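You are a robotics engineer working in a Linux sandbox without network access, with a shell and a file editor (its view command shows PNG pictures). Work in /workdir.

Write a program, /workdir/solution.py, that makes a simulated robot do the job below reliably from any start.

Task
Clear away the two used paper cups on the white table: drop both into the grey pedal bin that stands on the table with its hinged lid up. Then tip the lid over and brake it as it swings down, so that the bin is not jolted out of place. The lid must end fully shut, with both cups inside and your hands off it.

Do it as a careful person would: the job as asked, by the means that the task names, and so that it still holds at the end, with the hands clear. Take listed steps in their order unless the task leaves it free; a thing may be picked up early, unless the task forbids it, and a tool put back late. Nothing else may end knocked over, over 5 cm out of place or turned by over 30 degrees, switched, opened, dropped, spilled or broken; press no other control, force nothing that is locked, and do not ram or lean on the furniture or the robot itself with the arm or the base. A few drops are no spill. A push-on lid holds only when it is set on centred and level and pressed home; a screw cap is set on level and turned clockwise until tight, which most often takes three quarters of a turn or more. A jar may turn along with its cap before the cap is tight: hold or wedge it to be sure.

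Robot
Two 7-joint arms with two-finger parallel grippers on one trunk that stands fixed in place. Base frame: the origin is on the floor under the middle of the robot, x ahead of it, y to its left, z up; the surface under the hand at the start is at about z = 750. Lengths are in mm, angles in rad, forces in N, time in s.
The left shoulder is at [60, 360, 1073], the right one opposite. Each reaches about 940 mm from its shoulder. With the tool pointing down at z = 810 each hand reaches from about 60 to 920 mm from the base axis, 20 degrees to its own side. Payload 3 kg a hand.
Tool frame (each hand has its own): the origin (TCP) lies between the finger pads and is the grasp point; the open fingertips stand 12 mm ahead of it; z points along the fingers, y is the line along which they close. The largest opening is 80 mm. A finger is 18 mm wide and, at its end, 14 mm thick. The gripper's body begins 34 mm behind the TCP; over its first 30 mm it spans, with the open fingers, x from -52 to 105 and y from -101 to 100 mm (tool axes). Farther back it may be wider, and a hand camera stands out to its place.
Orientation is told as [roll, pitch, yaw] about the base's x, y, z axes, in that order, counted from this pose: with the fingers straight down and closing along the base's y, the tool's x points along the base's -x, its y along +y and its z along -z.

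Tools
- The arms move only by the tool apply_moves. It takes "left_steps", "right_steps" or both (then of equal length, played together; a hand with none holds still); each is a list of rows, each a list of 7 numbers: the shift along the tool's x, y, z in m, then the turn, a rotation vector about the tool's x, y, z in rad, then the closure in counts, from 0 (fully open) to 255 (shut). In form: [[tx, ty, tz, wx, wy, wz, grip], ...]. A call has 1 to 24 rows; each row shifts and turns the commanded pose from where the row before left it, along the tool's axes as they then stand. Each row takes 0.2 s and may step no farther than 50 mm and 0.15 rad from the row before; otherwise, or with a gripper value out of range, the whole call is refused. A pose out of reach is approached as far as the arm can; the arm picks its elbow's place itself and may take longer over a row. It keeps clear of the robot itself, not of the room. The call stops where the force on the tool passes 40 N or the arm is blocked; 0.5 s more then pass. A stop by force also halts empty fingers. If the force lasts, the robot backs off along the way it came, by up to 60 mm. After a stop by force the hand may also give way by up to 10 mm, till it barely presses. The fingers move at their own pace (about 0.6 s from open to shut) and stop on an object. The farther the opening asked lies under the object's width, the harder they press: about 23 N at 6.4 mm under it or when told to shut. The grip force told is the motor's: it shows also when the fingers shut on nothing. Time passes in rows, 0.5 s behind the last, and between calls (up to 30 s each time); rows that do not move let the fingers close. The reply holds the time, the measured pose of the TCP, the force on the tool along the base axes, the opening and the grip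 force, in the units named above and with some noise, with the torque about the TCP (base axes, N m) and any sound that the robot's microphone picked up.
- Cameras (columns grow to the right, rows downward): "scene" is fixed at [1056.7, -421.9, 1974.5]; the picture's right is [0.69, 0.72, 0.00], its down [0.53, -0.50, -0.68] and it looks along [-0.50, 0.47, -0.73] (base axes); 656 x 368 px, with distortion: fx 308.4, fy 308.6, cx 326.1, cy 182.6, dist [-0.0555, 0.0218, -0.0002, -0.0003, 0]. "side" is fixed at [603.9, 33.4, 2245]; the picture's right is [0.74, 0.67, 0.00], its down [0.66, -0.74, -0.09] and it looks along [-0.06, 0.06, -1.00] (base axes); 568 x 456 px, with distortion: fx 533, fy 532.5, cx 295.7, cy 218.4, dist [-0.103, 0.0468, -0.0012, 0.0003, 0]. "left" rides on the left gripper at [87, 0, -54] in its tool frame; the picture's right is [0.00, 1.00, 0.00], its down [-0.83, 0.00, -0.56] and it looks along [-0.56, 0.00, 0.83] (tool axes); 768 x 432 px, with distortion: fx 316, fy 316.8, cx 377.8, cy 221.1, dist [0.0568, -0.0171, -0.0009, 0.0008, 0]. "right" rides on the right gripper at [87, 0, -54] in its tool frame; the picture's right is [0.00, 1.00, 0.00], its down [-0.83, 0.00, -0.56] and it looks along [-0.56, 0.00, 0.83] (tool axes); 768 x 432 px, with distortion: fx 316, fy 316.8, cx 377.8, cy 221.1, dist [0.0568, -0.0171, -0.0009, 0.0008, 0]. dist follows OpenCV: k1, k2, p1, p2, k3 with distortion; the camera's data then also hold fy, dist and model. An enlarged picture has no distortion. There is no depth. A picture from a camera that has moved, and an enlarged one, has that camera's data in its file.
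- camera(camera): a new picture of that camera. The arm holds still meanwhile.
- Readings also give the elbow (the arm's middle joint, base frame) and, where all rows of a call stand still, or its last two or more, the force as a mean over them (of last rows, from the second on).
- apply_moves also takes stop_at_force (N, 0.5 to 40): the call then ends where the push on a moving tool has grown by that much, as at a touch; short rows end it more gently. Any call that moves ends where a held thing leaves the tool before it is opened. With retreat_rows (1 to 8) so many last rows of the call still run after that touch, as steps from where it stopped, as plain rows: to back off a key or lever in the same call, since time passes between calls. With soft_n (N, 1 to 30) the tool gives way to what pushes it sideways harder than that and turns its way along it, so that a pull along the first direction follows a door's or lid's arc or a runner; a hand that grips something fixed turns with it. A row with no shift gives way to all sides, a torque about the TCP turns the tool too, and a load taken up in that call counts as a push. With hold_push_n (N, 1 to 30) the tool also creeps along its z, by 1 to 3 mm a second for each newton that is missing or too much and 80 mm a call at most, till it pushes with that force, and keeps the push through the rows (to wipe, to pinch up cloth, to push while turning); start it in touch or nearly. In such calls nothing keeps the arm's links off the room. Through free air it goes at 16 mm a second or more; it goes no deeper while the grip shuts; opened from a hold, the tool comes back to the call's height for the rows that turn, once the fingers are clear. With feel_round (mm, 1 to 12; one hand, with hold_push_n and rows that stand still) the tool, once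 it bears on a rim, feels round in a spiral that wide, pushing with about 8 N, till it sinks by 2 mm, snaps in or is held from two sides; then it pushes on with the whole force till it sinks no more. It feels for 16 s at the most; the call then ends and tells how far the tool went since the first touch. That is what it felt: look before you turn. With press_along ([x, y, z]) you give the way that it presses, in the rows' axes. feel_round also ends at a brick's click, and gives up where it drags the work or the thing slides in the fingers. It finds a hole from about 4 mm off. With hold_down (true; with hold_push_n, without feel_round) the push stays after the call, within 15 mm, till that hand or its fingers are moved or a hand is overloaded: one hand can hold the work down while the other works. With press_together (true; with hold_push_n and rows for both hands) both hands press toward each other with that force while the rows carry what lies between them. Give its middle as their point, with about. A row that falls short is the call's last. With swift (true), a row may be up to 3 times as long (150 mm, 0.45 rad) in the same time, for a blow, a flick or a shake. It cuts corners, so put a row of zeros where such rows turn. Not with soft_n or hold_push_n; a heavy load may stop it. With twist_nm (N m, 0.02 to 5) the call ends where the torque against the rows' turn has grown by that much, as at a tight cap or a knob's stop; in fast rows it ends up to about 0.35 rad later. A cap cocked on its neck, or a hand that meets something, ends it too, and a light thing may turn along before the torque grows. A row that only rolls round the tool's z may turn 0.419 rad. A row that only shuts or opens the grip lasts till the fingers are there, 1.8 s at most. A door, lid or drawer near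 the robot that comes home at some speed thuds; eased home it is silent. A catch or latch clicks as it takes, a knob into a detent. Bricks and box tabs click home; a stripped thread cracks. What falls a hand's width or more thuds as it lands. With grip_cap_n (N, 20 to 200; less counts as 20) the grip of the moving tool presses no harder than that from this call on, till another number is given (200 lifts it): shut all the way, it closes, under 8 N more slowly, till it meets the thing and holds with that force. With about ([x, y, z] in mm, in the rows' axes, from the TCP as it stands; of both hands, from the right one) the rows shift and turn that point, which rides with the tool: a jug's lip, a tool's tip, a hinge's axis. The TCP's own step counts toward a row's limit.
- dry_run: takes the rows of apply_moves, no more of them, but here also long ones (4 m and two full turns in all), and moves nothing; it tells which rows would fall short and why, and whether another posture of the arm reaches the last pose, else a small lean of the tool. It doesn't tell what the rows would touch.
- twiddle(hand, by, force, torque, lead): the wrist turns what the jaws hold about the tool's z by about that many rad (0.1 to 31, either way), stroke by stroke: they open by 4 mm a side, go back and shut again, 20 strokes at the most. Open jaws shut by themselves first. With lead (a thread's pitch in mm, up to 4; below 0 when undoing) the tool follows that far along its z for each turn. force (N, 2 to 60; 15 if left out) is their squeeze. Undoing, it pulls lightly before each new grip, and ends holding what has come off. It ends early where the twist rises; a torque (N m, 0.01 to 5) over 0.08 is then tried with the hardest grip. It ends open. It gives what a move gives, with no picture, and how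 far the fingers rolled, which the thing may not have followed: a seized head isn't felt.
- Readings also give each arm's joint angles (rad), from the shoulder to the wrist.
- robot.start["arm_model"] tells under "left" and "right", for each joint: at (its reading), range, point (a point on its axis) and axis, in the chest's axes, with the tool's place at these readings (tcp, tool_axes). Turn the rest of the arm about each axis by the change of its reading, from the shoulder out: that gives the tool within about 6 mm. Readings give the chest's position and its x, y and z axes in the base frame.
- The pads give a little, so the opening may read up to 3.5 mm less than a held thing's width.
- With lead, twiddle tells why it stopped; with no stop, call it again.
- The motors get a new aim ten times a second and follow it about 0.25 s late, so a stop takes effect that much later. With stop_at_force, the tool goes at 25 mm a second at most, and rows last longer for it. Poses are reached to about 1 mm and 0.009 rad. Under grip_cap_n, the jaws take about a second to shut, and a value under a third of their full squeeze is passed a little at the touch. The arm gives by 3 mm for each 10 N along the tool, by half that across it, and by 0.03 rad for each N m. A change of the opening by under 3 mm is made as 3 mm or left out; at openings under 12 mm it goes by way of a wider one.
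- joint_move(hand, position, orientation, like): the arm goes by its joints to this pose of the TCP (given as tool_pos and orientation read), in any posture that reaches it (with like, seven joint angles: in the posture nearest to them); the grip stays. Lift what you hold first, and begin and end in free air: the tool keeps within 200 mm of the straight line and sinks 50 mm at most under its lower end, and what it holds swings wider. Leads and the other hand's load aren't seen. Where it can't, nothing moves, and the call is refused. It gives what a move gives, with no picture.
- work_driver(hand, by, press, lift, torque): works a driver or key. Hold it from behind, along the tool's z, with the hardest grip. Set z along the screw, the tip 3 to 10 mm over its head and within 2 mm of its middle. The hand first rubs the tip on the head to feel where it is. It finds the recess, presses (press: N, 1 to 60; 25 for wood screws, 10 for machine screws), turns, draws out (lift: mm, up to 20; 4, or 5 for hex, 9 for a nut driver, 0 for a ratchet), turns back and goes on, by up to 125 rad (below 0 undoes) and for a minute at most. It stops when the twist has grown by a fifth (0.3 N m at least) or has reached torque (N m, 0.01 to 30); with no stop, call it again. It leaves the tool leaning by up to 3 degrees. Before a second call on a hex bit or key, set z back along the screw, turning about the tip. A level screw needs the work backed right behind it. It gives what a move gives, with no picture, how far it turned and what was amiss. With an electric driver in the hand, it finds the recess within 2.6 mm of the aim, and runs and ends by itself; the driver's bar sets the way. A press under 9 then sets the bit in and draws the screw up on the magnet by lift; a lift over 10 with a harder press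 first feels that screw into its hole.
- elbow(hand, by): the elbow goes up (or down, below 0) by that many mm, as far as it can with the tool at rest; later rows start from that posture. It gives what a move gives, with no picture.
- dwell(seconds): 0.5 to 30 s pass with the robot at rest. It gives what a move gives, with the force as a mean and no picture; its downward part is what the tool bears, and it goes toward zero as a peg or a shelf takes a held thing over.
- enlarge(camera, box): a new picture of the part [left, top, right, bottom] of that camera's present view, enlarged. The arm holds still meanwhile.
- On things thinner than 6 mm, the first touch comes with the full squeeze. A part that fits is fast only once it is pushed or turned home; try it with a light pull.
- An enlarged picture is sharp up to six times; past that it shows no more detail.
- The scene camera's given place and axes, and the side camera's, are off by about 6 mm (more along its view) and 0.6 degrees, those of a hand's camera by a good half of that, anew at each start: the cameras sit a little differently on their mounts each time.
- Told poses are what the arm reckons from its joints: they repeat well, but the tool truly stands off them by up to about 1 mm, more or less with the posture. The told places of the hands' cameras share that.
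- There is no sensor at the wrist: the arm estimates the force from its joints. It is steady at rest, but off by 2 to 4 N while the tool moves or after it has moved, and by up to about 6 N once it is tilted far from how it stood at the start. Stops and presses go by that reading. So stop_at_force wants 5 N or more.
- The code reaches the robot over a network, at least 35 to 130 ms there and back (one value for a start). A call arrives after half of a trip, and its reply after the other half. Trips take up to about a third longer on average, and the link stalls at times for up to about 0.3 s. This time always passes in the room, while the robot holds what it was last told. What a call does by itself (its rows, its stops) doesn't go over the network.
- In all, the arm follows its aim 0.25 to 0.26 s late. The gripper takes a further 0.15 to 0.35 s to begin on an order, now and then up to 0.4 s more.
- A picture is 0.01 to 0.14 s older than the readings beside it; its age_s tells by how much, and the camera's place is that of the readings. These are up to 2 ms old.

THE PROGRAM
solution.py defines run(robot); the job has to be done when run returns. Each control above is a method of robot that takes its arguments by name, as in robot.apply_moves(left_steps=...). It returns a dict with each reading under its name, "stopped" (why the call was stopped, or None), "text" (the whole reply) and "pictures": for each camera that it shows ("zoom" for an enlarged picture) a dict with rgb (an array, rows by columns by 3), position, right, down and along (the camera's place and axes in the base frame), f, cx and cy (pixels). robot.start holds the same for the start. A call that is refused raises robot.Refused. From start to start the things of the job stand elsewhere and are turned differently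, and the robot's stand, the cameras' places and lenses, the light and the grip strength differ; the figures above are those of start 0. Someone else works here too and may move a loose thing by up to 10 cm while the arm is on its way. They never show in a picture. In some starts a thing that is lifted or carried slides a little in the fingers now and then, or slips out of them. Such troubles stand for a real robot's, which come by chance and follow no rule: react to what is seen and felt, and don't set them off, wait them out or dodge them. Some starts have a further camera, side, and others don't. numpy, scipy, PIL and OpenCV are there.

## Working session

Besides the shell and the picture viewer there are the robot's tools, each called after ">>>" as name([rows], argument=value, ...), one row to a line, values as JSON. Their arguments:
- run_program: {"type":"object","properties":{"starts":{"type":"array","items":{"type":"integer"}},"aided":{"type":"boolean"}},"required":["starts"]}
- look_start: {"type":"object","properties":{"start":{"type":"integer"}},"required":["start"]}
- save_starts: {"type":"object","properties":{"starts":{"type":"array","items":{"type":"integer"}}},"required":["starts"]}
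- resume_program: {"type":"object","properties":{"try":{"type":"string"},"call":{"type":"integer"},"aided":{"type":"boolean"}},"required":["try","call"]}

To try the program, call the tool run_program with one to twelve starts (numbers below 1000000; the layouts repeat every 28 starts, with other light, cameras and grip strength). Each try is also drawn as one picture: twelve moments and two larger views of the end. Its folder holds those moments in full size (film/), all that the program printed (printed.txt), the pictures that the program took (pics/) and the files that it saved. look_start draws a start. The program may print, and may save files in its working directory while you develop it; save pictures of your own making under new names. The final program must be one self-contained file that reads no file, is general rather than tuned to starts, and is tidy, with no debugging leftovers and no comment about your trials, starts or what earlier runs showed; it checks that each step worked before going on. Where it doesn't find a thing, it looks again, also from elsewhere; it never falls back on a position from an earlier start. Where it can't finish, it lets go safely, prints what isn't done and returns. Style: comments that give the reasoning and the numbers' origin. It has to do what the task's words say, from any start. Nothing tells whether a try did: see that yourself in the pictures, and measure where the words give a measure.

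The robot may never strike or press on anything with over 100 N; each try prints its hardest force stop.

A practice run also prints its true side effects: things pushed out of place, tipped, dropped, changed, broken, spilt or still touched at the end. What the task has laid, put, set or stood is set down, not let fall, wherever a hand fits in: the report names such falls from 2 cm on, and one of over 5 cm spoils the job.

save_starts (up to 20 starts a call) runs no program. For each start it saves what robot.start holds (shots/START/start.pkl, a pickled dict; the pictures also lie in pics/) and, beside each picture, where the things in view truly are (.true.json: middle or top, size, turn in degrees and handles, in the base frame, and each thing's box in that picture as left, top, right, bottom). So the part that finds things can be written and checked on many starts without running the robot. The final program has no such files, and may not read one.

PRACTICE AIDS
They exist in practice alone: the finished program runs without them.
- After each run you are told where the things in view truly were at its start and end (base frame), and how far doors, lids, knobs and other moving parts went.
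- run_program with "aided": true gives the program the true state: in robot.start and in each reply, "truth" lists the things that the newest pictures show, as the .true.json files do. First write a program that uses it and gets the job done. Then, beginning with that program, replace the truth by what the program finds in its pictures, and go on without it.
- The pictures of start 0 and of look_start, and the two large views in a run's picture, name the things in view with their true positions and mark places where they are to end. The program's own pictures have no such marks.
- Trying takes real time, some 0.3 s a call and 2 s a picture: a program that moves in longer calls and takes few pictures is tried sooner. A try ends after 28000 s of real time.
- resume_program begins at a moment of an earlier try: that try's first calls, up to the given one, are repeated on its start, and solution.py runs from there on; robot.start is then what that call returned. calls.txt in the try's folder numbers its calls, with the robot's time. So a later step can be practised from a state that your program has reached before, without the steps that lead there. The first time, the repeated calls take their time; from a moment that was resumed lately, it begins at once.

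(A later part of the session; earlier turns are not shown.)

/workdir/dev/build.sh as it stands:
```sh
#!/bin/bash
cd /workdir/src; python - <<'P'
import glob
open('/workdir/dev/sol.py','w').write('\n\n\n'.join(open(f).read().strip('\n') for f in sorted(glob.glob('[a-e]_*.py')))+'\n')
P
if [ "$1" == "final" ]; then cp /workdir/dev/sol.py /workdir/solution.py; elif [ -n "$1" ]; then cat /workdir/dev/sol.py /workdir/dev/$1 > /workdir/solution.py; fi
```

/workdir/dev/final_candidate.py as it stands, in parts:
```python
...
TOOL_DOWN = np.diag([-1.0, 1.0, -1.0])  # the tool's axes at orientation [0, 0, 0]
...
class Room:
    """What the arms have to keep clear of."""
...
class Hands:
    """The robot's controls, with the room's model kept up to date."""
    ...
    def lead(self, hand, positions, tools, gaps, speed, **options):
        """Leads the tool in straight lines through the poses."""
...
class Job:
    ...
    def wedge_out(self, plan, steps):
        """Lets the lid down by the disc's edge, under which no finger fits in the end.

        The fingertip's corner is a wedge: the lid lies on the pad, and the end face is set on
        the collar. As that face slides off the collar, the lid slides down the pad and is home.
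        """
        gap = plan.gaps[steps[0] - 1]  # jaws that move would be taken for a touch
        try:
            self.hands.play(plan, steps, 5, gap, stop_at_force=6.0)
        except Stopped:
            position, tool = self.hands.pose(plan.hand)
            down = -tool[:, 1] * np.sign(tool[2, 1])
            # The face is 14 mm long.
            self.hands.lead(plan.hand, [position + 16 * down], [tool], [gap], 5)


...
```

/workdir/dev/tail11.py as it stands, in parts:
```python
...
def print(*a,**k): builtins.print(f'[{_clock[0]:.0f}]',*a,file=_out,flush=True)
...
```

>>> resume_program(try="042_start3017", call=105)

```text
start 3017: the program ran to its end; ended at 210 s after 2 calls; force stops 0; side effects: none; picture: runs/049_start3017/film.png
truly, at the start (base frame, mm): paper cup middle [441.0, 193.0, 793.0], turned -28.0 degrees; paper cup middle [473.0, 509.0, 793.0], turned -96.0 degrees; pedal bin lid middle [760.0, 538.0, 1224.0], turned to 94.0 degrees (shut 0.0, open 94.0)
truly, at the end (base frame, mm): paper cup middle [860.0, 436.0, 804.0], turned -43.0 degrees; pedal bin lid middle [870.0, 437.0, 1113.0], turned to -0.0 degrees (shut 0.0, open 94.0); pedal bin middle [869.0, 438.0, 922.0], turned 48.0 degrees; funnel middle [777.0, 130.0, 856.0], turned -90.0 degrees; pedal middle [980.0, 337.0, 789.0], turned to -0.0 degrees (shut 0.0, open 6.0); glass jar middle [777.0, 126.0, 806.0], turned -95.0 degrees; bowl middle [902.0, 115.0, 779.0], turned -90.0 degrees
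truly, parts that move: pedal bin lid turns from 0 (shut) to 94 (open) degrees: 94 at the start, -0 to 94 on the way, -0 at the end; pedal turns from 0 (shut) to 6 (open) degrees: -0 at the start, -0 to -0 on the way, -0 at the end
2.5 [811.8, 350.6, 1125.1] None
2.5 [809.8, 347.7, 1122.5] None
```

```bash
cd /workdir; cp dev/final_candidate.py solution.py; md5sum solution.py
```

```text
70ca17de06dc50ae546fc5255264eac5  solution.py
```

```bash
cd /workdir; python - <<'E'
p='src/e_job.py'; s=open(p).read()
old='''            # The face is 14 mm long.
            self.hands.lead(plan.hand, [position + 16 * down], [tool], [gap], 5)
'''
new='''            # The face is 14 mm long. It sticks before it slips, so it is drawn off at a creep.
            self.hands.lead(plan.hand, [position + 16 * down], [tool], [gap], 2.5)
'''
assert old in s; open(p,'w').write(s.replace(old,new))
E
dev/build.sh final; diff solution.py dev/final_candidate.py; awk 'length>100' solution.py; cp solution.py dev/final_candidate.py; md5sum solution.py
```

```text
1758,1759c1758,1759
<             # The face is 14 mm long. It sticks before it slips, so it is drawn off at a creep.
<             self.hands.lead(plan.hand, [position + 16 * down], [tool], [gap], 2.5)
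---
>             # The face is 14 mm long.
>             self.hands.lead(plan.hand, [position + 16 * down], [tool], [gap], 5)
993544565306232ae62e1cdc3054cc7f  solution.py
```

>>> run_program(starts=[3027,3028,3029,3030,3031,3032,3033,3034,3035])

```text
start 3027: the program ran to its end; ended at 77 s after 41 calls; force stops 0; side effects: none; picture: runs/050_start3027/film.png
truly, at the start (base frame, mm): paper cup middle [1359.0, -33.0, 793.0], turned -42.0 degrees; bin top [668.0, -9.0, 774.0], turned -60.0 degrees; paper cup middle [861.0, -132.0, 793.0], turned -85.0 degrees; pedal bin lid middle [795.0, 66.0, 1224.0], turned to 94.0 degrees (shut 0.0, open 94.0)
truly, at the end (base frame, mm): paper cup middle [1359.0, -33.0, 793.0], turned -42.0 degrees; bin top [668.0, -9.0, 774.0], turned -60.0 degrees; paper cup middle [892.0, -39.0, 793.0], turned -87.0 degrees; pedal bin lid middle [795.0, 66.0, 1224.0], turned to 94.0 degrees (shut 0.0, open 94.0)
truly, parts that move: pedal bin lid turns from 0 (shut) to 94 (open) degrees: 94 at the start, 94 to 94 on the way, 94 at the end; pedal turns from 0 (shut) to 6 (open) degrees: -0 at the start, -0 to -0 on the way, -0 at the end
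Setback: the cup is no longer as it was seen.
Not done, because a cup is out of reach: 0 of 2 cups are in the bin, and the lid has not been seen shut.

start 3028: the program ran to its end; ended at 179 s after 101 calls; force stops 0; side effects: none; picture: runs/050_start3028/film.png
truly, at the start (base frame, mm): paper cup middle [307.0, -86.0, 793.0], turned -24.0 degrees; paper cup middle [316.0, 43.0, 793.0], turned 48.0 degrees; pedal bin lid middle [848.0, -63.0, 1224.0], turned to 94.0 degrees (shut 0.0, open 94.0)
truly, at the end (base frame, mm): pedal bin lid middle [715.0, 3.0, 1113.0], turned to -0.0 degrees (shut 0.0, open 94.0)
truly, parts that move: pedal bin lid turns from 0 (shut) to 94 (open) degrees: 94 at the start, -0 to 94 on the way, -0 at the end; pedal turns from 0 (shut) to 6 (open) degrees: -0 at the start, -0 to -0 on the way, -0 at the end

start 3029: the program ran to its end; ended at 217 s after 122 calls; force stops 0; side effects: none; picture: runs/050_start3029/film.png
truly, at the start (base frame, mm): paper cup middle [418.0, -166.0, 793.0], turned 160.0 degrees; bin top [570.0, 117.0, 774.0], turned 8.0 degrees; paper cup middle [253.0, 253.0, 793.0], turned 97.0 degrees; pedal bin lid middle [549.0, 263.0, 1224.0], turned to 94.0 degrees (shut 0.0, open 94.0)
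truly, at the end (base frame, mm): pedal bin lid middle [570.0, 116.0, 1113.0], turned to -0.0 degrees (shut 0.0, open 94.0)
truly, parts that move: pedal bin lid turns from 0 (shut) to 94 (open) degrees: 94 at the start, -0 to 94 on the way, -0 at the end; pedal turns from 0 (shut) to 6 (open) degrees: -0 at the start, -0 to -0 on the way, -0 at the end
Setback: the cup is no longer as it was seen.

start 3030: the program ran to its end; ended at 200 s after 102 calls; force stops 0; side effects: none; picture: runs/050_start3030/film.png
truly, at the start (base frame, mm): paper cup middle [438.0, -117.0, 793.0], turned -170.0 degrees; bin top [726.0, 57.0, 774.0], turned 37.0 degrees; paper cup middle [324.0, 166.0, 793.0], turned 41.0 degrees; pedal bin lid middle [638.0, 176.0, 1224.0], turned to 94.0 degrees (shut 0.0, open 94.0)
truly, at the end (base frame, mm): pedal bin lid middle [727.0, 56.0, 1113.0], turned to -0.0 degrees (shut 0.0, open 94.0)
truly, parts that move: pedal bin lid turns from 0 (shut) to 94 (open) degrees: 94 at the start, -0 to 94 on the way, -0 at the end; pedal turns from 0 (shut) to 6 (open) degrees: -0 at the start, -0 to -0 on the way, -0 at the end

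start 3031: the program ran to its end; ended at 185 s after 109 calls; force stops 0; side effects: none; picture: runs/050_start3031/film.png
truly, at the start (base frame, mm): paper cup middle [308.0, -424.0, 793.0], turned -175.0 degrees; bin top [782.0, -114.0, 774.0], turned -120.0 degrees; paper cup middle [318.0, 198.0, 793.0], turned 65.0 degrees; pedal bin lid middle [911.0, -187.0, 1224.0], turned to 94.0 degrees (shut 0.0, open 94.0)
truly, at the end (base frame, mm): pedal bin lid middle [782.0, -113.0, 1113.0], turned to -0.0 degrees (shut 0.0, open 94.0)
truly, parts that move: pedal bin lid turns from 0 (shut) to 94 (open) degrees: 94 at the start, -0 to 94 on the way, -0 at the end; pedal turns from 0 (shut) to 6 (open) degrees: -0 at the start, -0 to -0 on the way, -0 at the end
Setback: joint_move was refused: it found no way there; nothing moved.

start 3032: the program ran to its end; ended at 175 s after 104 calls; force stops 0; side effects: none; picture: runs/050_start3032/film.png
truly, at the start (base frame, mm): paper cup middle [383.0, -436.0, 793.0], turned 139.0 degrees; bin top [750.0, 2.0, 774.0], turned -126.0 degrees; paper cup middle [287.0, 151.0, 793.0], turned -82.0 degrees; pedal bin lid middle [870.0, -85.0, 1224.0], turned to 94.0 degrees (shut 0.0, open 94.0)
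truly, at the end (base frame, mm): pedal bin lid middle [749.0, 3.0, 1113.0], turned to -0.0 degrees (shut 0.0, open 94.0)
truly, parts that move: pedal bin lid turns from 0 (shut) to 94 (open) degrees: 94 at the start, -0 to 94 on the way, -0 at the end; pedal turns from 0 (shut) to 6 (open) degrees: -0 at the start, -0 to -0 on the way, -0 at the end

start 3033: the program ran to its end; ended at 183 s after 105 calls; force stops 0; side effects: none; picture: runs/050_start3033/film.png
truly, at the start (base frame, mm): paper cup middle [446.0, -180.0, 793.0], turned 11.0 degrees; bin top [798.0, -42.0, 774.0], turned 10.0 degrees; paper cup middle [452.0, 165.0, 793.0], turned -99.0 degrees; pedal bin lid middle [772.0, 104.0, 1224.0], turned to 94.0 degrees (shut 0.0, open 94.0)
truly, at the end (base frame, mm): pedal bin lid middle [798.0, -43.0, 1113.0], turned to -0.0 degrees (shut 0.0, open 94.0)
truly, parts that move: pedal bin lid turns from 0 (shut) to 94 (open) degrees: 94 at the start, -0 to 94 on the way, -0 at the end; pedal turns from 0 (shut) to 6 (open) degrees: -0 at the start, -0 to -0 on the way, -0 at the end

start 3034: the program ran to its end; ended at 197 s after 106 calls; force stops 0; side effects: none; picture: runs/050_start3034/film.png
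truly, at the start (base frame, mm): paper cup middle [835.0, -152.0, 793.0], turned 159.0 degrees; bin top [321.0, -602.0, 774.0], turned -98.0 degrees; paper cup middle [867.0, -580.0, 793.0], turned -74.0 degrees; pedal bin lid middle [468.0, -622.0, 1224.0], turned to 94.0 degrees (shut 0.0, open 94.0)
truly, at the end (base frame, mm): pedal bin lid middle [320.0, -602.0, 1113.0], turned to -0.0 degrees (shut 0.0, open 94.0)
truly, parts that move: pedal bin lid turns from 0 (shut) to 94 (open) degrees: 94 at the start, -0 to 94 on the way, -0 at the end; pedal turns from 0 (shut) to 6 (open) degrees: -0 at the start, -0 to -0 on the way, -0 at the end

start 3035: the program ran to its end; ended at 217 s after 119 calls; force stops 0; side effects: none; picture: runs/050_start3035/film.png
truly, at the start (base frame, mm): paper cup middle [678.0, -218.0, 793.0], turned -157.0 degrees; bin top [545.0, 49.0, 774.0], turned -24.0 degrees; paper cup middle [291.0, 31.0, 793.0], turned 15.0 degrees; pedal bin lid middle [606.0, 184.0, 1224.0], turned to 94.0 degrees (shut 0.0, open 94.0)
truly, at the end (base frame, mm): pedal bin lid middle [545.0, 48.0, 1113.0], turned to -0.0 degrees (shut 0.0, open 94.0)
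truly, parts that move: pedal bin lid turns from 0 (shut) to 94 (open) degrees: 94 at the start, -0 to 94 on the way, -0 at the end; pedal turns from 0 (shut) to 6 (open) degrees: -0 at the start, -0 to -0 on the way, -0 at the end
Setback: the cup slipped out of the fingers.
```

>>> run_program(starts=[3036,3037,3038,3039,3040,3041,3042,3043,3044])

```text
start 3036: the program ran to its end; ended at 221 s after 105 calls; force stops 0; side effects: none; picture: runs/051_start3036/film.png
truly, at the start (base frame, mm): paper cup middle [431.0, -18.0, 793.0], turned -140.0 degrees; bin top [643.0, 348.0, 774.0], turned 68.0 degrees; paper cup middle [360.0, 297.0, 793.0], turned 13.0 degrees; pedal bin lid middle [506.0, 403.0, 1224.0], turned to 94.0 degrees (shut 0.0, open 94.0)
truly, at the end (base frame, mm): pedal bin lid middle [644.0, 348.0, 1113.0], turned to -0.0 degrees (shut 0.0, open 94.0)
truly, parts that move: pedal bin lid turns from 0 (shut) to 94 (open) degrees: 94 at the start, -0 to 94 on the way, -0 at the end; pedal turns from 0 (shut) to 6 (open) degrees: -0 at the start, -0 to -0 on the way, -0 at the end

start 3037: the program ran to its end; ended at 178 s after 99 calls; force stops 0; side effects: none; picture: runs/051_start3037/film.png
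truly, at the start (base frame, mm): paper cup middle [444.0, -226.0, 793.0], turned -108.0 degrees; bin top [861.0, 12.0, 774.0], turned 8.0 degrees; paper cup middle [597.0, -17.0, 793.0], turned 14.0 degrees; pedal bin lid middle [839.0, 158.0, 1224.0], turned to 94.0 degrees (shut 0.0, open 94.0)
truly, at the end (base frame, mm): pedal bin lid middle [861.0, 12.0, 1113.0], turned to -0.0 degrees (shut 0.0, open 94.0)
truly, parts that move: pedal bin lid turns from 0 (shut) to 94 (open) degrees: 94 at the start, -0 to 94 on the way, -0 at the end; pedal turns from 0 (shut) to 6 (open) degrees: -0 at the start, -0 to -0 on the way, -0 at the end

start 3038: the program ran to its end; ended at 181 s after 102 calls; force stops 0; side effects: none; picture: runs/051_start3038/film.png
truly, at the start (base frame, mm): paper cup middle [518.0, 73.0, 793.0], turned -44.0 degrees; bin top [795.0, 129.0, 774.0], turned 0.0 degrees; paper cup middle [350.0, 299.0, 793.0], turned -25.0 degrees; pedal bin lid middle [796.0, 277.0, 1224.0], turned to 94.0 degrees (shut 0.0, open 94.0); funnel middle [577.0, -270.0, 856.0], turned -90.0 degrees
truly, at the end (base frame, mm): pedal bin lid middle [795.0, 128.0, 1113.0], turned to -0.0 degrees (shut 0.0, open 94.0)
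truly, parts that move: pedal bin lid turns from 0 (shut) to 94 (open) degrees: 94 at the start, -0 to 94 on the way, -0 at the end; pedal turns from 0 (shut) to 6 (open) degrees: -0 at the start, -0 to -0 on the way, -0 at the end

start 3039: the program ran to its end; ended at 217 s after 111 calls; force stops 0; side effects: none; picture: runs/051_start3039/film.png
truly, at the start (base frame, mm): paper cup middle [911.0, -233.0, 793.0], turned -173.0 degrees; paper cup middle [662.0, -59.0, 793.0], turned -7.0 degrees; pedal bin lid middle [753.0, -58.0, 1224.0], turned to 94.0 degrees (shut 0.0, open 94.0)
truly, at the end (base frame, mm): pedal bin lid middle [844.0, 60.0, 1113.0], turned to -0.0 degrees (shut 0.0, open 94.0)
truly, parts that move: pedal bin lid turns from 0 (shut) to 94 (open) degrees: 94 at the start, -0 to 94 on the way, -0 at the end; pedal turns from 0 (shut) to 6 (open) degrees: -0 at the start, -0 to -0 on the way, -0 at the end

start 3040: the program ran to its end; ended at 184 s after 101 calls; force stops 0; side effects: none; picture: runs/051_start3040/film.png
truly, at the start (base frame, mm): paper cup middle [986.0, 339.0, 793.0], turned 46.0 degrees; bin top [698.0, -56.0, 774.0], turned -97.0 degrees; paper cup middle [809.0, -292.0, 793.0], turned 91.0 degrees; pedal bin lid middle [845.0, -73.0, 1224.0], turned to 94.0 degrees (shut 0.0, open 94.0)
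truly, at the end (base frame, mm): pedal bin lid middle [697.0, -56.0, 1113.0], turned to -0.0 degrees (shut 0.0, open 94.0)
truly, parts that move: pedal bin lid turns from 0 (shut) to 94 (open) degrees: 94 at the start, -0 to 94 on the way, -0 at the end; pedal turns from 0 (shut) to 6 (open) degrees: -0 at the start, -0 to -0 on the way, -0 at the end

start 3041: the program ran to its end; ended at 244 s after 128 calls; force stops 0; side effects: none; picture: runs/051_start3041/film.png
truly, at the start (base frame, mm): paper cup middle [667.0, -1023.0, 793.0], turned 157.0 degrees; paper cup middle [504.0, -722.0, 793.0], turned -28.0 degrees; pedal bin lid middle [849.0, -640.0, 1224.0], turned to 94.0 degrees (shut 0.0, open 94.0)
truly, at the end (base frame, mm): pedal bin lid middle [919.0, -508.0, 1113.0], turned to -0.0 degrees (shut 0.0, open 94.0)
truly, parts that move: pedal bin lid turns from 0 (shut) to 94 (open) degrees: 94 at the start, -0 to 94 on the way, -0 at the end; pedal turns from 0 (shut) to 6 (open) degrees: -0 at the start, -0 to -0 on the way, -0 at the end
Setback: apply_moves was stopped: stopped in row 9 (right hand): the force on the tool changed by as much as was asked; the commanded pose now lies on the row's line, as far along as the tool got.
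Setback: joint_move was refused: it found no way there; nothing moved.

start 3042: the program ran to its end; ended at 233 s after 129 calls; force stops 0; side effects: none; picture: runs/051_start3042/film.png
truly, at the start (base frame, mm): paper cup middle [415.0, -429.0, 793.0], turned 29.0 degrees; bin top [845.0, -25.0, 774.0], turned -167.0 degrees; paper cup middle [293.0, 87.0, 793.0], turned -79.0 degrees; pedal bin lid middle [878.0, -169.0, 1224.0], turned to 94.0 degrees (shut 0.0, open 94.0)
truly, at the end (base frame, mm): pedal bin lid middle [845.0, -24.0, 1113.0], turned to -0.0 degrees (shut 0.0, open 94.0)
truly, parts that move: pedal bin lid turns from 0 (shut) to 94 (open) degrees: 94 at the start, -0 to 94 on the way, -0 at the end; pedal turns from 0 (shut) to 6 (open) degrees: -0 at the start, -0 to -0 on the way, -0 at the end
Setback: the cup is no longer as it was seen.

start 3043: the program ran to its end; ended at 233 s after 128 calls; force stops 0; side effects: none; picture: runs/051_start3043/film.png
truly, at the start (base frame, mm): paper cup middle [353.0, -211.0, 793.0], turned 53.0 degrees; bin top [677.0, -58.0, 774.0], turned 175.0 degrees; paper cup middle [405.0, 175.0, 793.0], turned -22.0 degrees; pedal bin lid middle [664.0, -205.0, 1224.0], turned to 94.0 degrees (shut 0.0, open 94.0)
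truly, at the end (base frame, mm): pedal bin lid middle [677.0, -57.0, 1113.0], turned to -0.0 degrees (shut 0.0, open 94.0)
truly, parts that move: pedal bin lid turns from 0 (shut) to 94 (open) degrees: 94 at the start, -0 to 94 on the way, -0 at the end; pedal turns from 0 (shut) to 6 (open) degrees: -0 at the start, -0 to -0 on the way, -0 at the end
Setback: the cup slipped out of the fingers.
The lid was heard to land: it was not braked to the very end.

start 3044: the program ran to its end; ended at 196 s after 106 calls; force stops 0; side effects: none; picture: runs/051_start3044/film.png
truly, at the start (base frame, mm): paper cup middle [411.0, -265.0, 793.0], turned -20.0 degrees; bin top [782.0, -76.0, 774.0], turned 145.0 degrees; paper cup middle [301.0, 213.0, 793.0], turned -81.0 degrees; pedal bin lid middle [697.0, -197.0, 1224.0], turned to 94.0 degrees (shut 0.0, open 94.0)
truly, at the end (base frame, mm): pedal bin lid middle [783.0, -75.0, 1113.0], turned to -0.0 degrees (shut 0.0, open 94.0)
truly, parts that move: pedal bin lid turns from 0 (shut) to 94 (open) degrees: 94 at the start, -0 to 94 on the way, -0 at the end; pedal turns from 0 (shut) to 6 (open) degrees: -0 at the start, -0 to -0 on the way, -0 at the end
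```

>>> run_program(starts=[3045,3046,3047,3048,3049,3050,3051,3052,3053,3054])

```text
start 3045: the program ran to its end; ended at 235 s after 121 calls; force stops 0; side effects: none; picture: runs/052_start3045/film.png
truly, at the start (base frame, mm): paper cup middle [441.0, 193.0, 793.0], turned -28.0 degrees; paper cup middle [473.0, 509.0, 793.0], turned -96.0 degrees; pedal bin lid middle [760.0, 538.0, 1224.0], turned to 94.0 degrees (shut 0.0, open 94.0)
truly, at the end (base frame, mm): pedal bin lid middle [870.0, 437.0, 1113.0], turned to -0.0 degrees (shut 0.0, open 94.0)
truly, parts that move: pedal bin lid turns from 0 (shut) to 94 (open) degrees: 94 at the start, -0 to 94 on the way, -0 at the end; pedal turns from 0 (shut) to 6 (open) degrees: -0 at the start, -0 to -0 on the way, -0 at the end
Setback: the cup is no longer as it was seen.

start 3046: the program ran to its end; ended at 184 s after 102 calls; force stops 0; side effects: none; picture: runs/052_start3046/film.png
truly, at the start (base frame, mm): paper cup middle [614.0, -271.0, 793.0], turned 9.0 degrees; bin top [736.0, -54.0, 774.0], turned -12.0 degrees; paper cup middle [280.0, 98.0, 793.0], turned -116.0 degrees; pedal bin lid middle [768.0, 91.0, 1224.0], turned to 94.0 degrees (shut 0.0, open 94.0)
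truly, at the end (base frame, mm): pedal bin lid middle [736.0, -55.0, 1113.0], turned to -0.0 degrees (shut 0.0, open 94.0)
truly, parts that move: pedal bin lid turns from 0 (shut) to 94 (open) degrees: 94 at the start, -0 to 94 on the way, -0 at the end; pedal turns from 0 (shut) to 6 (open) degrees: -0 at the start, -0 to -0 on the way, -0 at the end

start 3047: the program ran to its end; ended at 183 s after 105 calls; force stops 0; side effects: none; picture: runs/052_start3047/film.png
truly, at the start (base frame, mm): paper cup middle [489.0, -219.0, 793.0], turned -146.0 degrees; bin top [661.0, 35.0, 774.0], turned -179.0 degrees; paper cup middle [290.0, 40.0, 793.0], turned 25.0 degrees; pedal bin lid middle [663.0, -113.0, 1224.0], turned to 94.0 degrees (shut 0.0, open 94.0)
truly, at the end (base frame, mm): pedal bin lid middle [661.0, 36.0, 1113.0], turned to -0.0 degrees (shut 0.0, open 94.0)
truly, parts that move: pedal bin lid turns from 0 (shut) to 94 (open) degrees: 94 at the start, -0 to 94 on the way, -0 at the end; pedal turns from 0 (shut) to 6 (open) degrees: -0 at the start, -0 to -0 on the way, -0 at the end

start 3048: the program ran to its end; ended at 264 s after 107 calls; force stops 0; side effects: none; picture: runs/052_start3048/film.png
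truly, at the start (base frame, mm): paper cup middle [340.0, -199.0, 793.0], turned -27.0 degrees; bin top [654.0, 139.0, 774.0], turned 47.0 degrees; paper cup middle [335.0, 378.0, 793.0], turned -71.0 degrees; pedal bin lid middle [546.0, 240.0, 1224.0], turned to 94.0 degrees (shut 0.0, open 94.0)
truly, at the end (base frame, mm): pedal bin lid middle [655.0, 138.0, 1113.0], turned to -0.0 degrees (shut 0.0, open 94.0)
truly, parts that move: pedal bin lid turns from 0 (shut) to 94 (open) degrees: 94 at the start, -0 to 94 on the way, -0 at the end; pedal turns from 0 (shut) to 6 (open) degrees: -0 at the start, -0 to -0 on the way, -0 at the end
Setback: the arm has no clear way there.
Setback: the arm has no clear way there.

start 3049: the program ran to its end; ended at 205 s after 116 calls; force stops 0; side effects: none; picture: runs/052_start3049/film.png
truly, at the start (base frame, mm): paper cup middle [438.0, -176.0, 793.0], turned -43.0 degrees; bin top [725.0, 94.0, 774.0], turned -81.0 degrees; paper cup middle [510.0, 187.0, 793.0], turned -16.0 degrees; pedal bin lid middle [871.0, 116.0, 1224.0], turned to 94.0 degrees (shut 0.0, open 94.0)
truly, at the end (base frame, mm): pedal bin lid middle [724.0, 94.0, 1113.0], turned to -0.0 degrees (shut 0.0, open 94.0)
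truly, parts that move: pedal bin lid turns from 0 (shut) to 94 (open) degrees: 94 at the start, -0 to 94 on the way, -0 at the end; pedal turns from 0 (shut) to 6 (open) degrees: -0 at the start, -0 to -0 on the way, -0 at the end
Setback: the cup is no longer as it was seen.

start 3050: the program ran to its end; ended at 260 s after 141 calls; force stops 0; side effects: none; picture: runs/052_start3050/film.png
truly, at the start (base frame, mm): paper cup middle [438.0, -5.0, 793.0], turned 93.0 degrees; bin top [657.0, -93.0, 774.0], turned -164.0 degrees; paper cup middle [273.0, 201.0, 793.0], turned 31.0 degrees; pedal bin lid middle [699.0, -235.0, 1224.0], turned to 94.0 degrees (shut 0.0, open 94.0)
truly, at the end (base frame, mm): pedal bin lid middle [657.0, -92.0, 1113.0], turned to -0.0 degrees (shut 0.0, open 94.0)
truly, parts that move: pedal bin lid turns from 0 (shut) to 94 (open) degrees: 94 at the start, -0 to 94 on the way, -0 at the end; pedal turns from 0 (shut) to 6 (open) degrees: -0 at the start, -0 to -0 on the way, -0 at the end
Setback: the cup is no longer as it was seen.
Setback: the cup slipped out of the fingers.

start 3051: the program ran to its end; ended at 181 s after 103 calls; force stops 0; side effects: none; picture: runs/052_start3051/film.png
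truly, at the start (base frame, mm): paper cup middle [423.0, -371.0, 793.0], turned 15.0 degrees; bin top [710.0, -25.0, 774.0], turned -127.0 degrees; paper cup middle [374.0, -157.0, 793.0], turned 91.0 degrees; pedal bin lid middle [828.0, -114.0, 1224.0], turned to 94.0 degrees (shut 0.0, open 94.0)
truly, at the end (base frame, mm): pedal bin lid middle [709.0, -24.0, 1113.0], turned to -0.0 degrees (shut 0.0, open 94.0)
truly, parts that move: pedal bin lid turns from 0 (shut) to 94 (open) degrees: 94 at the start, -0 to 94 on the way, -0 at the end; pedal turns from 0 (shut) to 6 (open) degrees: -0 at the start, -0 to -0 on the way, -0 at the end

start 3052: the program ran to its end; ended at 190 s after 104 calls; force stops 0; side effects: none; picture: runs/052_start3052/film.png
truly, at the start (base frame, mm): paper cup middle [394.0, -148.0, 793.0], turned -152.0 degrees; bin top [790.0, 147.0, 774.0], turned 34.0 degrees; paper cup middle [487.0, 112.0, 793.0], turned 24.0 degrees; pedal bin lid middle [708.0, 270.0, 1224.0], turned to 94.0 degrees (shut 0.0, open 94.0)
truly, at the end (base frame, mm): pedal bin lid middle [791.0, 146.0, 1113.0], turned to -0.0 degrees (shut 0.0, open 94.0)
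truly, parts that move: pedal bin lid turns from 0 (shut) to 94 (open) degrees: 94 at the start, -0 to 94 on the way, -0 at the end; pedal turns from 0 (shut) to 6 (open) degrees: -0 at the start, -0 to -0 on the way, -0 at the end

start 3053: the program ran to its end; ended at 189 s after 100 calls; force stops 0; side effects: none; picture: runs/052_start3053/film.png
truly, at the start (base frame, mm): paper cup middle [273.0, -124.0, 793.0], turned -8.0 degrees; paper cup middle [364.0, 200.0, 793.0], turned -79.0 degrees; pedal bin lid middle [753.0, -156.0, 1224.0], turned to 94.0 degrees (shut 0.0, open 94.0)
truly, at the end (base frame, mm): pedal bin lid middle [604.0, -164.0, 1113.0], turned to -0.0 degrees (shut 0.0, open 94.0)
truly, parts that move: pedal bin lid turns from 0 (shut) to 94 (open) degrees: 94 at the start, -0 to 94 on the way, -0 at the end; pedal turns from 0 (shut) to 6 (open) degrees: -0 at the start, -0 to -0 on the way, -0 at the end

start 3054: the program ran to its end; ended at 223 s after 128 calls; force stops 0; side effects: none; picture: runs/052_start3054/film.png
truly, at the start (base frame, mm): paper cup middle [395.0, -226.0, 793.0], turned 72.0 degrees; bin top [624.0, -6.0, 774.0], turned 171.0 degrees; paper cup middle [357.0, 191.0, 793.0], turned 42.0 degrees; pedal bin lid middle [600.0, -152.0, 1224.0], turned to 94.0 degrees (shut 0.0, open 94.0)
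truly, at the end (base frame, mm): pedal bin lid middle [624.0, -5.0, 1113.0], turned to -0.0 degrees (shut 0.0, open 94.0)
truly, parts that move: pedal bin lid turns from 0 (shut) to 94 (open) degrees: 94 at the start, -0 to 94 on the way, -0 at the end; pedal turns from 0 (shut) to 6 (open) degrees: -0 at the start, -0 to -0 on the way, -0 at the end
Setback: the cup is no longer as it was seen.
```

```bash
cd /workdir; tail -28 runs/051_start3043/calls.txt | tr '\n' ';'; echo; echo; cat runs/051_start3041/calls.txt | awk '{printf "%s %s %s;",$1,$2,substr($4,1,1)}'; cd dev; python inside.py 050 051 052
```

```text
101 193.4 s joint_move;102 193.5 s camera;103 193.6 s camera;104 193.7 s camera;105 193.8 s camera;106 197.8 s apply_moves;107 199.8 s apply_moves;108 203.6 s apply_moves;109 203.6 s camera;110 203.7 s camera;111 203.8 s camera;112 204.0 s camera;113 209.6 s apply_moves;114 211.8 s apply_moves;115 215.1 s apply_moves;116 218.5 s apply_moves;117 221.9 s apply_moves;118 224.1 s apply_moves;119 225.1 s joint_move;120 226.6 s joint_move;121 228.0 s joint_move;122 229.6 s joint_move;123 231.1 s joint_move;124 233.1 s apply_moves;125 233.2 s camera;126 233.2 s camera;127 233.3 s camera;128 233.4 s camera;

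1 2.9 j;2 4.2 j;3 5.8 j;4 5.9 c;5 6.0 c;6 6.1 c;7 6.2 c;8 29.6 a;9 31.0 j;10 32.4 j;11 33.8 j;12 33.9 c;13 37.5 a;14 37.5 c;15 40.3 a;16 42.3 a;17 44.7 a;18 52.0 j;19 53.4 j;20 54.9 j;21 56.0 j;22 57.3 j;23 58.5 j;24 59.6 j;25 59.7 c;26 59.8 c;27 59.8 c;28 59.9 c;29 63.8 a;30 65.8 a;31 67.8 a;32 69.1 j;33 71.1 j;34 73.1 j;35 74.9 j;36 77.7 a;37 77.7 c;38 77.8 c;39 77.9 c;40 78.0 c;41 90.1 a;42 91.5 j;43 93.0 j;44 94.4 j;45 95.8 j;46 95.9 c;47 99.5 a;48 101.4 a;49 102.9 j;50 104.3 j;51 105.9 j;52 108.1 j;53 110.7 a;54 110.7 c;55 110.8 c;56 110.9 c;57 111.0 c;58 123.2 a;59 124.7 j;60 126.1 j;61 127.6 j;62 129.1 j;63 129.1 c;64 132.6 a;65 132.7 c;66 135.5 a;67 137.7 a;68 140.1 a;69 145.0 j;70 147.1 j;71 148.5 a;72 150.8 j;73 152.4 j;74 153.9 j;75 155.0 j;76 156.8 j;77 156.8 c;78 156.9 c;79 157.0 c;80 157.1 c;81 160.9 a;82 163.1 a;83 165.0 a;84 167.1 j;85 168.5 j;86 170.9 j;87 172.6 j;88 174.6 a;89 174.6 c;90 174.7 c;91 174.8 c;92 174.9 c;93 185.8 c;94 185.8 c;95 186.0 c;96 186.1 c;97 190.3 j;98 192.2 j;99 196.8 j;100 196.9 c;101 197.0 c;102 197.1 c;103 197.2 c;104 201.3 a;105 203.6 a;106 207.4 a;107 207.5 c;108 207.6 c;109 207.7 c;110 207.8 c;111 213.4 a;112 215.6 a;113 218.8 a;114 222.2 a;115 225.6 a;116 228.0 a;117 231.8 j;118 234.2 j;119 235.9 j;120 237.7 j;121 239.3 j;122 241.8 j;123 243.9 a;124 244.0 c;125 244.1 c;126 244.2 c;127 244.3 c;
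```

View /workdir/dev/inside.png

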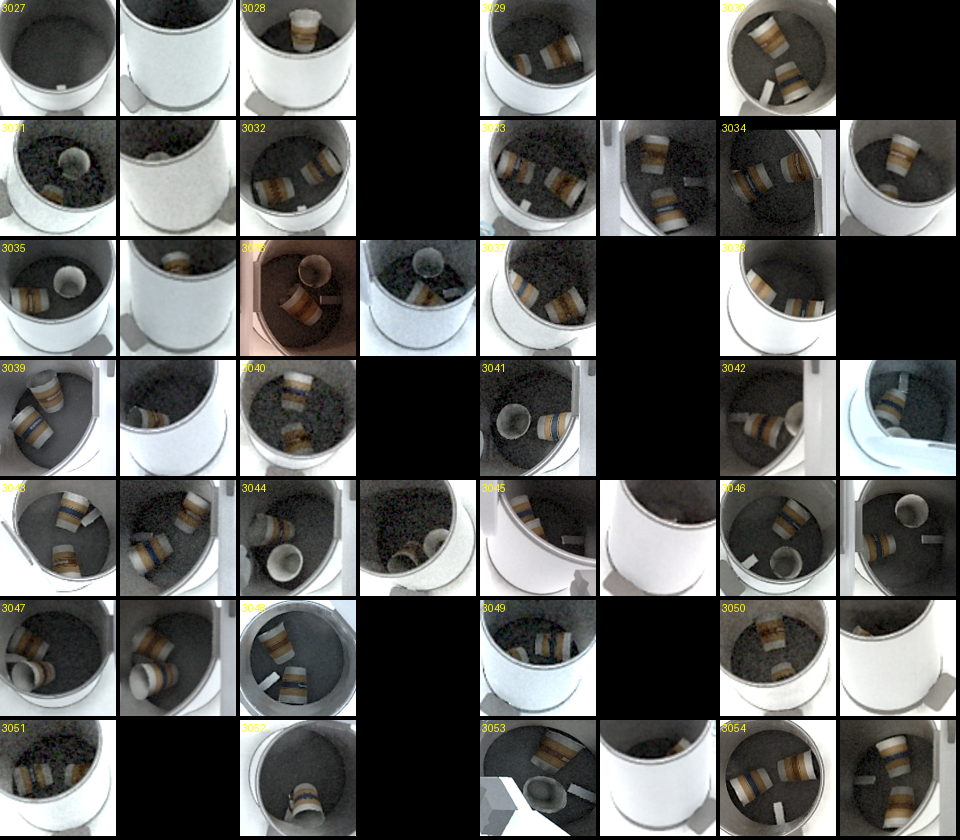

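```bash
cd /workdir; for r in 050_start3028 052_start3045 052_start3052; do tail -32 runs/$r/calls.txt | awk '{printf "%s%s ",$1,substr($4,1,1)}'; echo; done; cat > solution.py <<'E'
def run(robot):
    s=robot.start
    print({k:v for k,v in s.items() if k in('clock','heard') or k.endswith(('tool_pos','wrist_force','finger_gap','orientation'))})
    r=robot.camera(camera='side')
    print([(t['name'],t.get('now') or t.get('centre')) for t in r['truth'] if 'lid' in t['name'] or 'cup' in t['name']])
E
```

```text
70c 71c 72c 73j 74j 75j 76c 77c 78c 79c 80a 81a 82a 83c 84c 85c 86c 87a 88a 89a 90a 91a 92a 93j 94j 95j 96j 97a 98c 99c 100c 101c 
90c 91c 92c 93c 94j 95j 96j 97c 98c 99c 100c 101a 102a 103a 104c 105c 106c 107c 108a 109a 110a 111a 112a 113a 114j 115j 116j 117j 118c 119c 120c 121c 
73c 74c 75c 76j 77j 78j 79c 80c 81c 82c 83a 84a 85a 86c 87c 88c 89c 90a 91a 92a 93a 94a 95a 96j 97j 98j 99j 100a 101c 102c 103c 104c 
```

>>> resume_program(try="051_start3043", call=116, aided=true)

```text
start 3043: the program ran to its end; ended at 219 s after 1 calls; force stops 0; side effects: bin lid is still touched; picture: runs/053_start3043/film.png
truly, at the start (base frame, mm): paper cup middle [353.0, -211.0, 793.0], turned 53.0 degrees; bin top [677.0, -58.0, 774.0], turned 175.0 degrees; paper cup middle [405.0, 175.0, 793.0], turned -22.0 degrees; pedal bin lid middle [664.0, -205.0, 1224.0], turned to 94.0 degrees (shut 0.0, open 94.0)
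truly, at the end (base frame, mm): paper cup middle [646.0, -2.0, 804.0], turned -162.0 degrees; paper cup middle [727.0, -100.0, 805.0], turned -122.0 degrees; pedal bin lid middle [677.0, -57.0, 1116.0], turned to 1.3 degrees (shut 0.0, open 94.0); pedal bin middle [677.0, -58.0, 922.0], turned 175.0 degrees; pedal middle [690.0, 91.0, 789.0], turned to -0.0 degrees (shut 0.0, open 6.0); bowl middle [575.0, 315.0, 779.0], turned -90.0 degrees
truly, parts that move: pedal bin lid turns from 0 (shut) to 94 (open) degrees: 94 at the start, 1.3 to 94 on the way, 1.3 at the end; kitchen scale tare button slides from 0 (shut) to 2 (open) mm: -0 at the start, -0 to -0 on the way, -0 at the end; pedal turns from 0 (shut) to 6 (open) degrees: -0 at the start, -0 to -0 on the way, -0 at the end
{'clock': 218.5, 'left_tool_pos': [267.5, 402.2, 1538.4], 'left_orientation': [0.046, -0.08, -0.354], 'left_wrist_force': [-1.2, 1.1, -0.9], 'left_finger_gap': 80.1, 'right_tool_pos': [657.9, 86.4, 1120.2], 'right_orientation': [1.548, 0.026, -2.267], 'right_wrist_force': [-0.1, 0.4, -1.3], 'right_finger_gap': 25.5}
[('paper cup', [646.0, -2.0, 804.0]), ('paper cup', [727.0, -100.0, 805.0]), ('pedal bin lid', 1.3)]
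```

>>> resume_program(try="051_start3043", call=117, aided=true)

```text
start 3043: the program ran to its end; ended at 222 s after 1 calls; force stops 0; side effects: none; picture: runs/054_start3043/film.png
truly, at the start (base frame, mm): paper cup middle [353.0, -211.0, 793.0], turned 53.0 degrees; bin top [677.0, -58.0, 774.0], turned 175.0 degrees; paper cup middle [405.0, 175.0, 793.0], turned -22.0 degrees; pedal bin lid middle [664.0, -205.0, 1224.0], turned to 94.0 degrees (shut 0.0, open 94.0)
truly, at the end (base frame, mm): pedal bin lid middle [677.0, -57.0, 1113.0], turned to -0.0 degrees (shut 0.0, open 94.0); pedal bin middle [677.0, -58.0, 922.0], turned 175.0 degrees; pedal middle [690.0, 91.0, 789.0], turned to -0.0 degrees (shut 0.0, open 6.0); bowl middle [575.0, 315.0, 779.0], turned -90.0 degrees
truly, parts that move: pedal bin lid turns from 0 (shut) to 94 (open) degrees: 94 at the start, -0 to 94 on the way, -0 at the end; pedal turns from 0 (shut) to 6 (open) degrees: -0 at the start, -0 to -0 on the way, -0 at the end
{'clock': 221.9, 'left_tool_pos': [267.5, 402.1, 1538.4], 'left_orientation': [0.046, -0.08, -0.354], 'left_wrist_force': [-0.4, 0.9, -1.3], 'left_finger_gap': 80.1, 'right_tool_pos': [658.7, 88.3, 1102.1], 'right_orientation': [1.592, -0.026, -2.273], 'right_wrist_force': [0.3, 0.6, -1.8], 'right_finger_gap': 25.2, 'heard': 'thud'}
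[('paper cup', [727.0, -100.0, 805.0]), ('pedal bin lid', [677.0, -57.0, 1113.0])]
```

>>> resume_program(try="051_start3041", call=47, aided=true)

```text
start 3041: the program ran to its end; ended at 100 s after 1 calls; force stops 0; side effects: paper cup is still touched; picture: runs/055_start3041/film.png
truly, at the start (base frame, mm): paper cup middle [667.0, -1023.0, 793.0], turned 157.0 degrees; paper cup middle [504.0, -722.0, 793.0], turned -28.0 degrees; pedal bin lid middle [849.0, -640.0, 1224.0], turned to 94.0 degrees (shut 0.0, open 94.0)
truly, at the end (base frame, mm): paper cup middle [638.0, -977.0, 792.0], turned 157.0 degrees; pedal bin lid middle [849.0, -640.0, 1224.0], turned to 94.0 degrees (shut 0.0, open 94.0); funnel middle [953.0, -914.0, 856.0], turned -45.0 degrees; glass jar middle [956.0, -917.0, 806.0], turned -50.0 degrees
truly, parts that move: pedal bin lid turns from 0 (shut) to 94 (open) degrees: 94 at the start, 94 to 94 on the way, 94 at the end; pedal turns from 0 (shut) to 6 (open) degrees: -0 at the start, -0 to -0 on the way, -0 at the end
{'clock': 99.5, 'left_tool_pos': [268.5, 402.0, 1537.8], 'left_orientation': [0.045, -0.08, -0.352], 'left_wrist_force': [-0.5, -0.1, 0.9], 'left_finger_gap': 80.2, 'right_tool_pos': [625.2, -979.5, 864.0], 'right_orientation': [-0.515, -0.001, 0.784], 'right_wrist_force': [0.0, -0.4, 3.3], 'right_finger_gap': 49.8}
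[('paper cup', [638.0, -977.0, 792.0]), ('paper cup', [921.0, -469.0, 817.0]), ('pedal bin lid', 94.0)]
```

```bash
cd /workdir; cp solution.py dev/probe.py; cp dev/final_candidate.py solution.py; md5sum solution.py
```

```text
993544565306232ae62e1cdc3054cc7f  solution.py
```

```bash
cd /workdir; cat > dev/tail14.py <<'E'

def run(robot):
    room=Room(robot.start) if 'arm_model' in robot.start else None
    H=Hands.__new__(Hands); H.robot=robot; H.readings=dict(robot.start); H.thuds=0
    H.note=lambda r:(H.readings.update(r),print(SPEED,r['right_tool_pos'],r.get('heard')),r)[2]
    tool=Rotation.from_euler("xyz",[1.592,-0.026,-2.273]).as_matrix()@TOOL_DOWN
    H.lead('right',[np.array([658.7,88.3,1102.1])],[tool],[25.2],SPEED)
E
(cat dev/final_candidate.py dev/tail14.py; echo "SPEED=7") > solution.py
```

```text
(no output)
```

>>> resume_program(try="051_start3043", call=116)

```text
start 3043: the program ran to its end; ended at 222 s after 1 calls; force stops 0; side effects: none; picture: runs/056_start3043/film.png
truly, at the start (base frame, mm): paper cup middle [353.0, -211.0, 793.0], turned 53.0 degrees; bin top [677.0, -58.0, 774.0], turned 175.0 degrees; paper cup middle [405.0, 175.0, 793.0], turned -22.0 degrees; pedal bin lid middle [664.0, -205.0, 1224.0], turned to 94.0 degrees (shut 0.0, open 94.0)
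truly, at the end (base frame, mm): pedal bin lid middle [677.0, -57.0, 1113.0], turned to -0.0 degrees (shut 0.0, open 94.0); pedal bin middle [677.0, -58.0, 922.0], turned 175.0 degrees; pedal middle [690.0, 91.0, 789.0], turned to -0.0 degrees (shut 0.0, open 6.0); bowl middle [575.0, 315.0, 779.0], turned -90.0 degrees
truly, parts that move: pedal bin lid turns from 0 (shut) to 94 (open) degrees: 94 at the start, -0 to 94 on the way, -0 at the end; pedal turns from 0 (shut) to 6 (open) degrees: -0 at the start, -0 to -0 on the way, -0 at the end
7 [658.5, 88.1, 1102.1] thud
```

```bash
cd /workdir; (cat dev/final_candidate.py dev/tail14.py; echo "SPEED=4") > solution.py
```

```text
(no output)
```

>>> resume_program(try="051_start3043", call=116)

```text
start 3043: the program ran to its end; ended at 224 s after 1 calls; force stops 0; side effects: none; picture: runs/057_start3043/film.png
truly, at the start (base frame, mm): paper cup middle [353.0, -211.0, 793.0], turned 53.0 degrees; bin top [677.0, -58.0, 774.0], turned 175.0 degrees; paper cup middle [405.0, 175.0, 793.0], turned -22.0 degrees; pedal bin lid middle [664.0, -205.0, 1224.0], turned to 94.0 degrees (shut 0.0, open 94.0)
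truly, at the end (base frame, mm): pedal bin lid middle [677.0, -57.0, 1113.0], turned to -0.0 degrees (shut 0.0, open 94.0); pedal bin middle [677.0, -58.0, 922.0], turned 175.0 degrees; pedal middle [690.0, 91.0, 789.0], turned to -0.0 degrees (shut 0.0, open 6.0); bowl middle [575.0, 315.0, 779.0], turned -90.0 degrees
truly, parts that move: pedal bin lid turns from 0 (shut) to 94 (open) degrees: 94 at the start, -0 to 94 on the way, -0 at the end; pedal turns from 0 (shut) to 6 (open) degrees: -0 at the start, -0 to -0 on the way, -0 at the end
4 [659.1, 88.3, 1101.9] None
```

```bash
cd /workdir; cat > solution.py <<'E'
def run(robot):
    for c in ('side','scene','left','right'):
        print(c,[t['centre'] for t in robot.camera(camera=c)['truth'] if 'cup' in t['name']])
E
```

```text
(no output)
```

>>> resume_program(try="050_start3028", call=79, aided=true)

```text
start 3028: the program ran to its end; ended at 140 s after 4 calls; force stops 0; side effects: none; picture: runs/058_start3028/film.png
truly, at the start (base frame, mm): paper cup middle [307.0, -86.0, 793.0], turned -24.0 degrees; paper cup middle [316.0, 43.0, 793.0], turned 48.0 degrees; pedal bin lid middle [848.0, -63.0, 1224.0], turned to 94.0 degrees (shut 0.0, open 94.0)
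truly, at the end (base frame, mm): paper cup middle [777.0, -2.0, 822.0], turned -84.0 degrees; pedal bin lid middle [848.0, -63.0, 1224.0], turned to 94.0 degrees (shut 0.0, open 94.0)
truly, parts that move: pedal bin lid turns from 0 (shut) to 94 (open) degrees: 94 at the start, 94 to 94 on the way, 94 at the end; pedal turns from 0 (shut) to 6 (open) degrees: -0 at the start, -0 to -0 on the way, -0 at the end
side [[658.0, 24.0, 804.0], [777.0, -2.0, 822.0]]
scene [[658.0, 24.0, 804.0], [777.0, -2.0, 822.0]]
left [[658.0, 24.0, 804.0], [777.0, -2.0, 822.0]]
right [[777.0, -2.0, 822.0]]
```

>>> resume_program(try="052_start3045", call=100, aided=true)

```text
start 3045: the program ran to its end; ended at 200 s after 4 calls; force stops 0; side effects: none; picture: runs/059_start3045/film.png
truly, at the start (base frame, mm): paper cup middle [441.0, 193.0, 793.0], turned -28.0 degrees; paper cup middle [473.0, 509.0, 793.0], turned -96.0 degrees; pedal bin lid middle [760.0, 538.0, 1224.0], turned to 94.0 degrees (shut 0.0, open 94.0)
truly, at the end (base frame, mm): paper cup middle [874.0, 500.0, 806.0], turned 153.0 degrees; paper cup middle [851.0, 439.0, 804.0], turned -42.0 degrees; pedal bin lid middle [760.0, 538.0, 1224.0], turned to 94.0 degrees (shut 0.0, open 94.0)
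truly, parts that move: pedal bin lid turns from 0 (shut) to 94 (open) degrees: 94 at the start, 94 to 94 on the way, 94 at the end; pedal turns from 0 (shut) to 6 (open) degrees: -0 at the start, -0 to -0 on the way, -0 at the end
side [[874.0, 500.0, 806.0], [851.0, 439.0, 804.0]]
scene [[874.0, 500.0, 806.0], [851.0, 439.0, 804.0]]
left [[874.0, 500.0, 806.0], [851.0, 439.0, 804.0]]
right [[874.0, 500.0, 806.0], [851.0, 439.0, 804.0]]
```

>>> resume_program(try="052_start3052", call=82, aided=true)

```text
start 3052: the program ran to its end; ended at 153 s after 4 calls; force stops 0; side effects: none; picture: runs/060_start3052/film.png
truly, at the start (base frame, mm): paper cup middle [394.0, -148.0, 793.0], turned -152.0 degrees; bin top [790.0, 147.0, 774.0], turned 34.0 degrees; paper cup middle [487.0, 112.0, 793.0], turned 24.0 degrees; pedal bin lid middle [708.0, 270.0, 1224.0], turned to 94.0 degrees (shut 0.0, open 94.0)
truly, at the end (base frame, mm): paper cup middle [836.0, 109.0, 888.0], turned 115.0 degrees; bin top [790.0, 147.0, 774.0], turned 34.0 degrees; paper cup middle [835.0, 104.0, 821.0], turned -166.0 degrees; pedal bin lid middle [708.0, 270.0, 1224.0], turned to 94.0 degrees (shut 0.0, open 94.0)
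truly, parts that move: pedal bin lid turns from 0 (shut) to 94 (open) degrees: 94 at the start, 94 to 94 on the way, 94 at the end; pedal turns from 0 (shut) to 6 (open) degrees: -0 at the start, -0 to -0 on the way, -0 at the end
side [[836.0, 109.0, 888.0], [835.0, 104.0, 821.0]]
scene [[836.0, 109.0, 888.0], [835.0, 104.0, 821.0]]
left [[836.0, 109.0, 888.0], [835.0, 104.0, 821.0]]
right [[836.0, 109.0, 888.0], [835.0, 104.0, 821.0]]
```

```bash
cd /workdir; cp dev/final_candidate.py solution.py; md5sum solution.py
```

```text
993544565306232ae62e1cdc3054cc7f  solution.py
```

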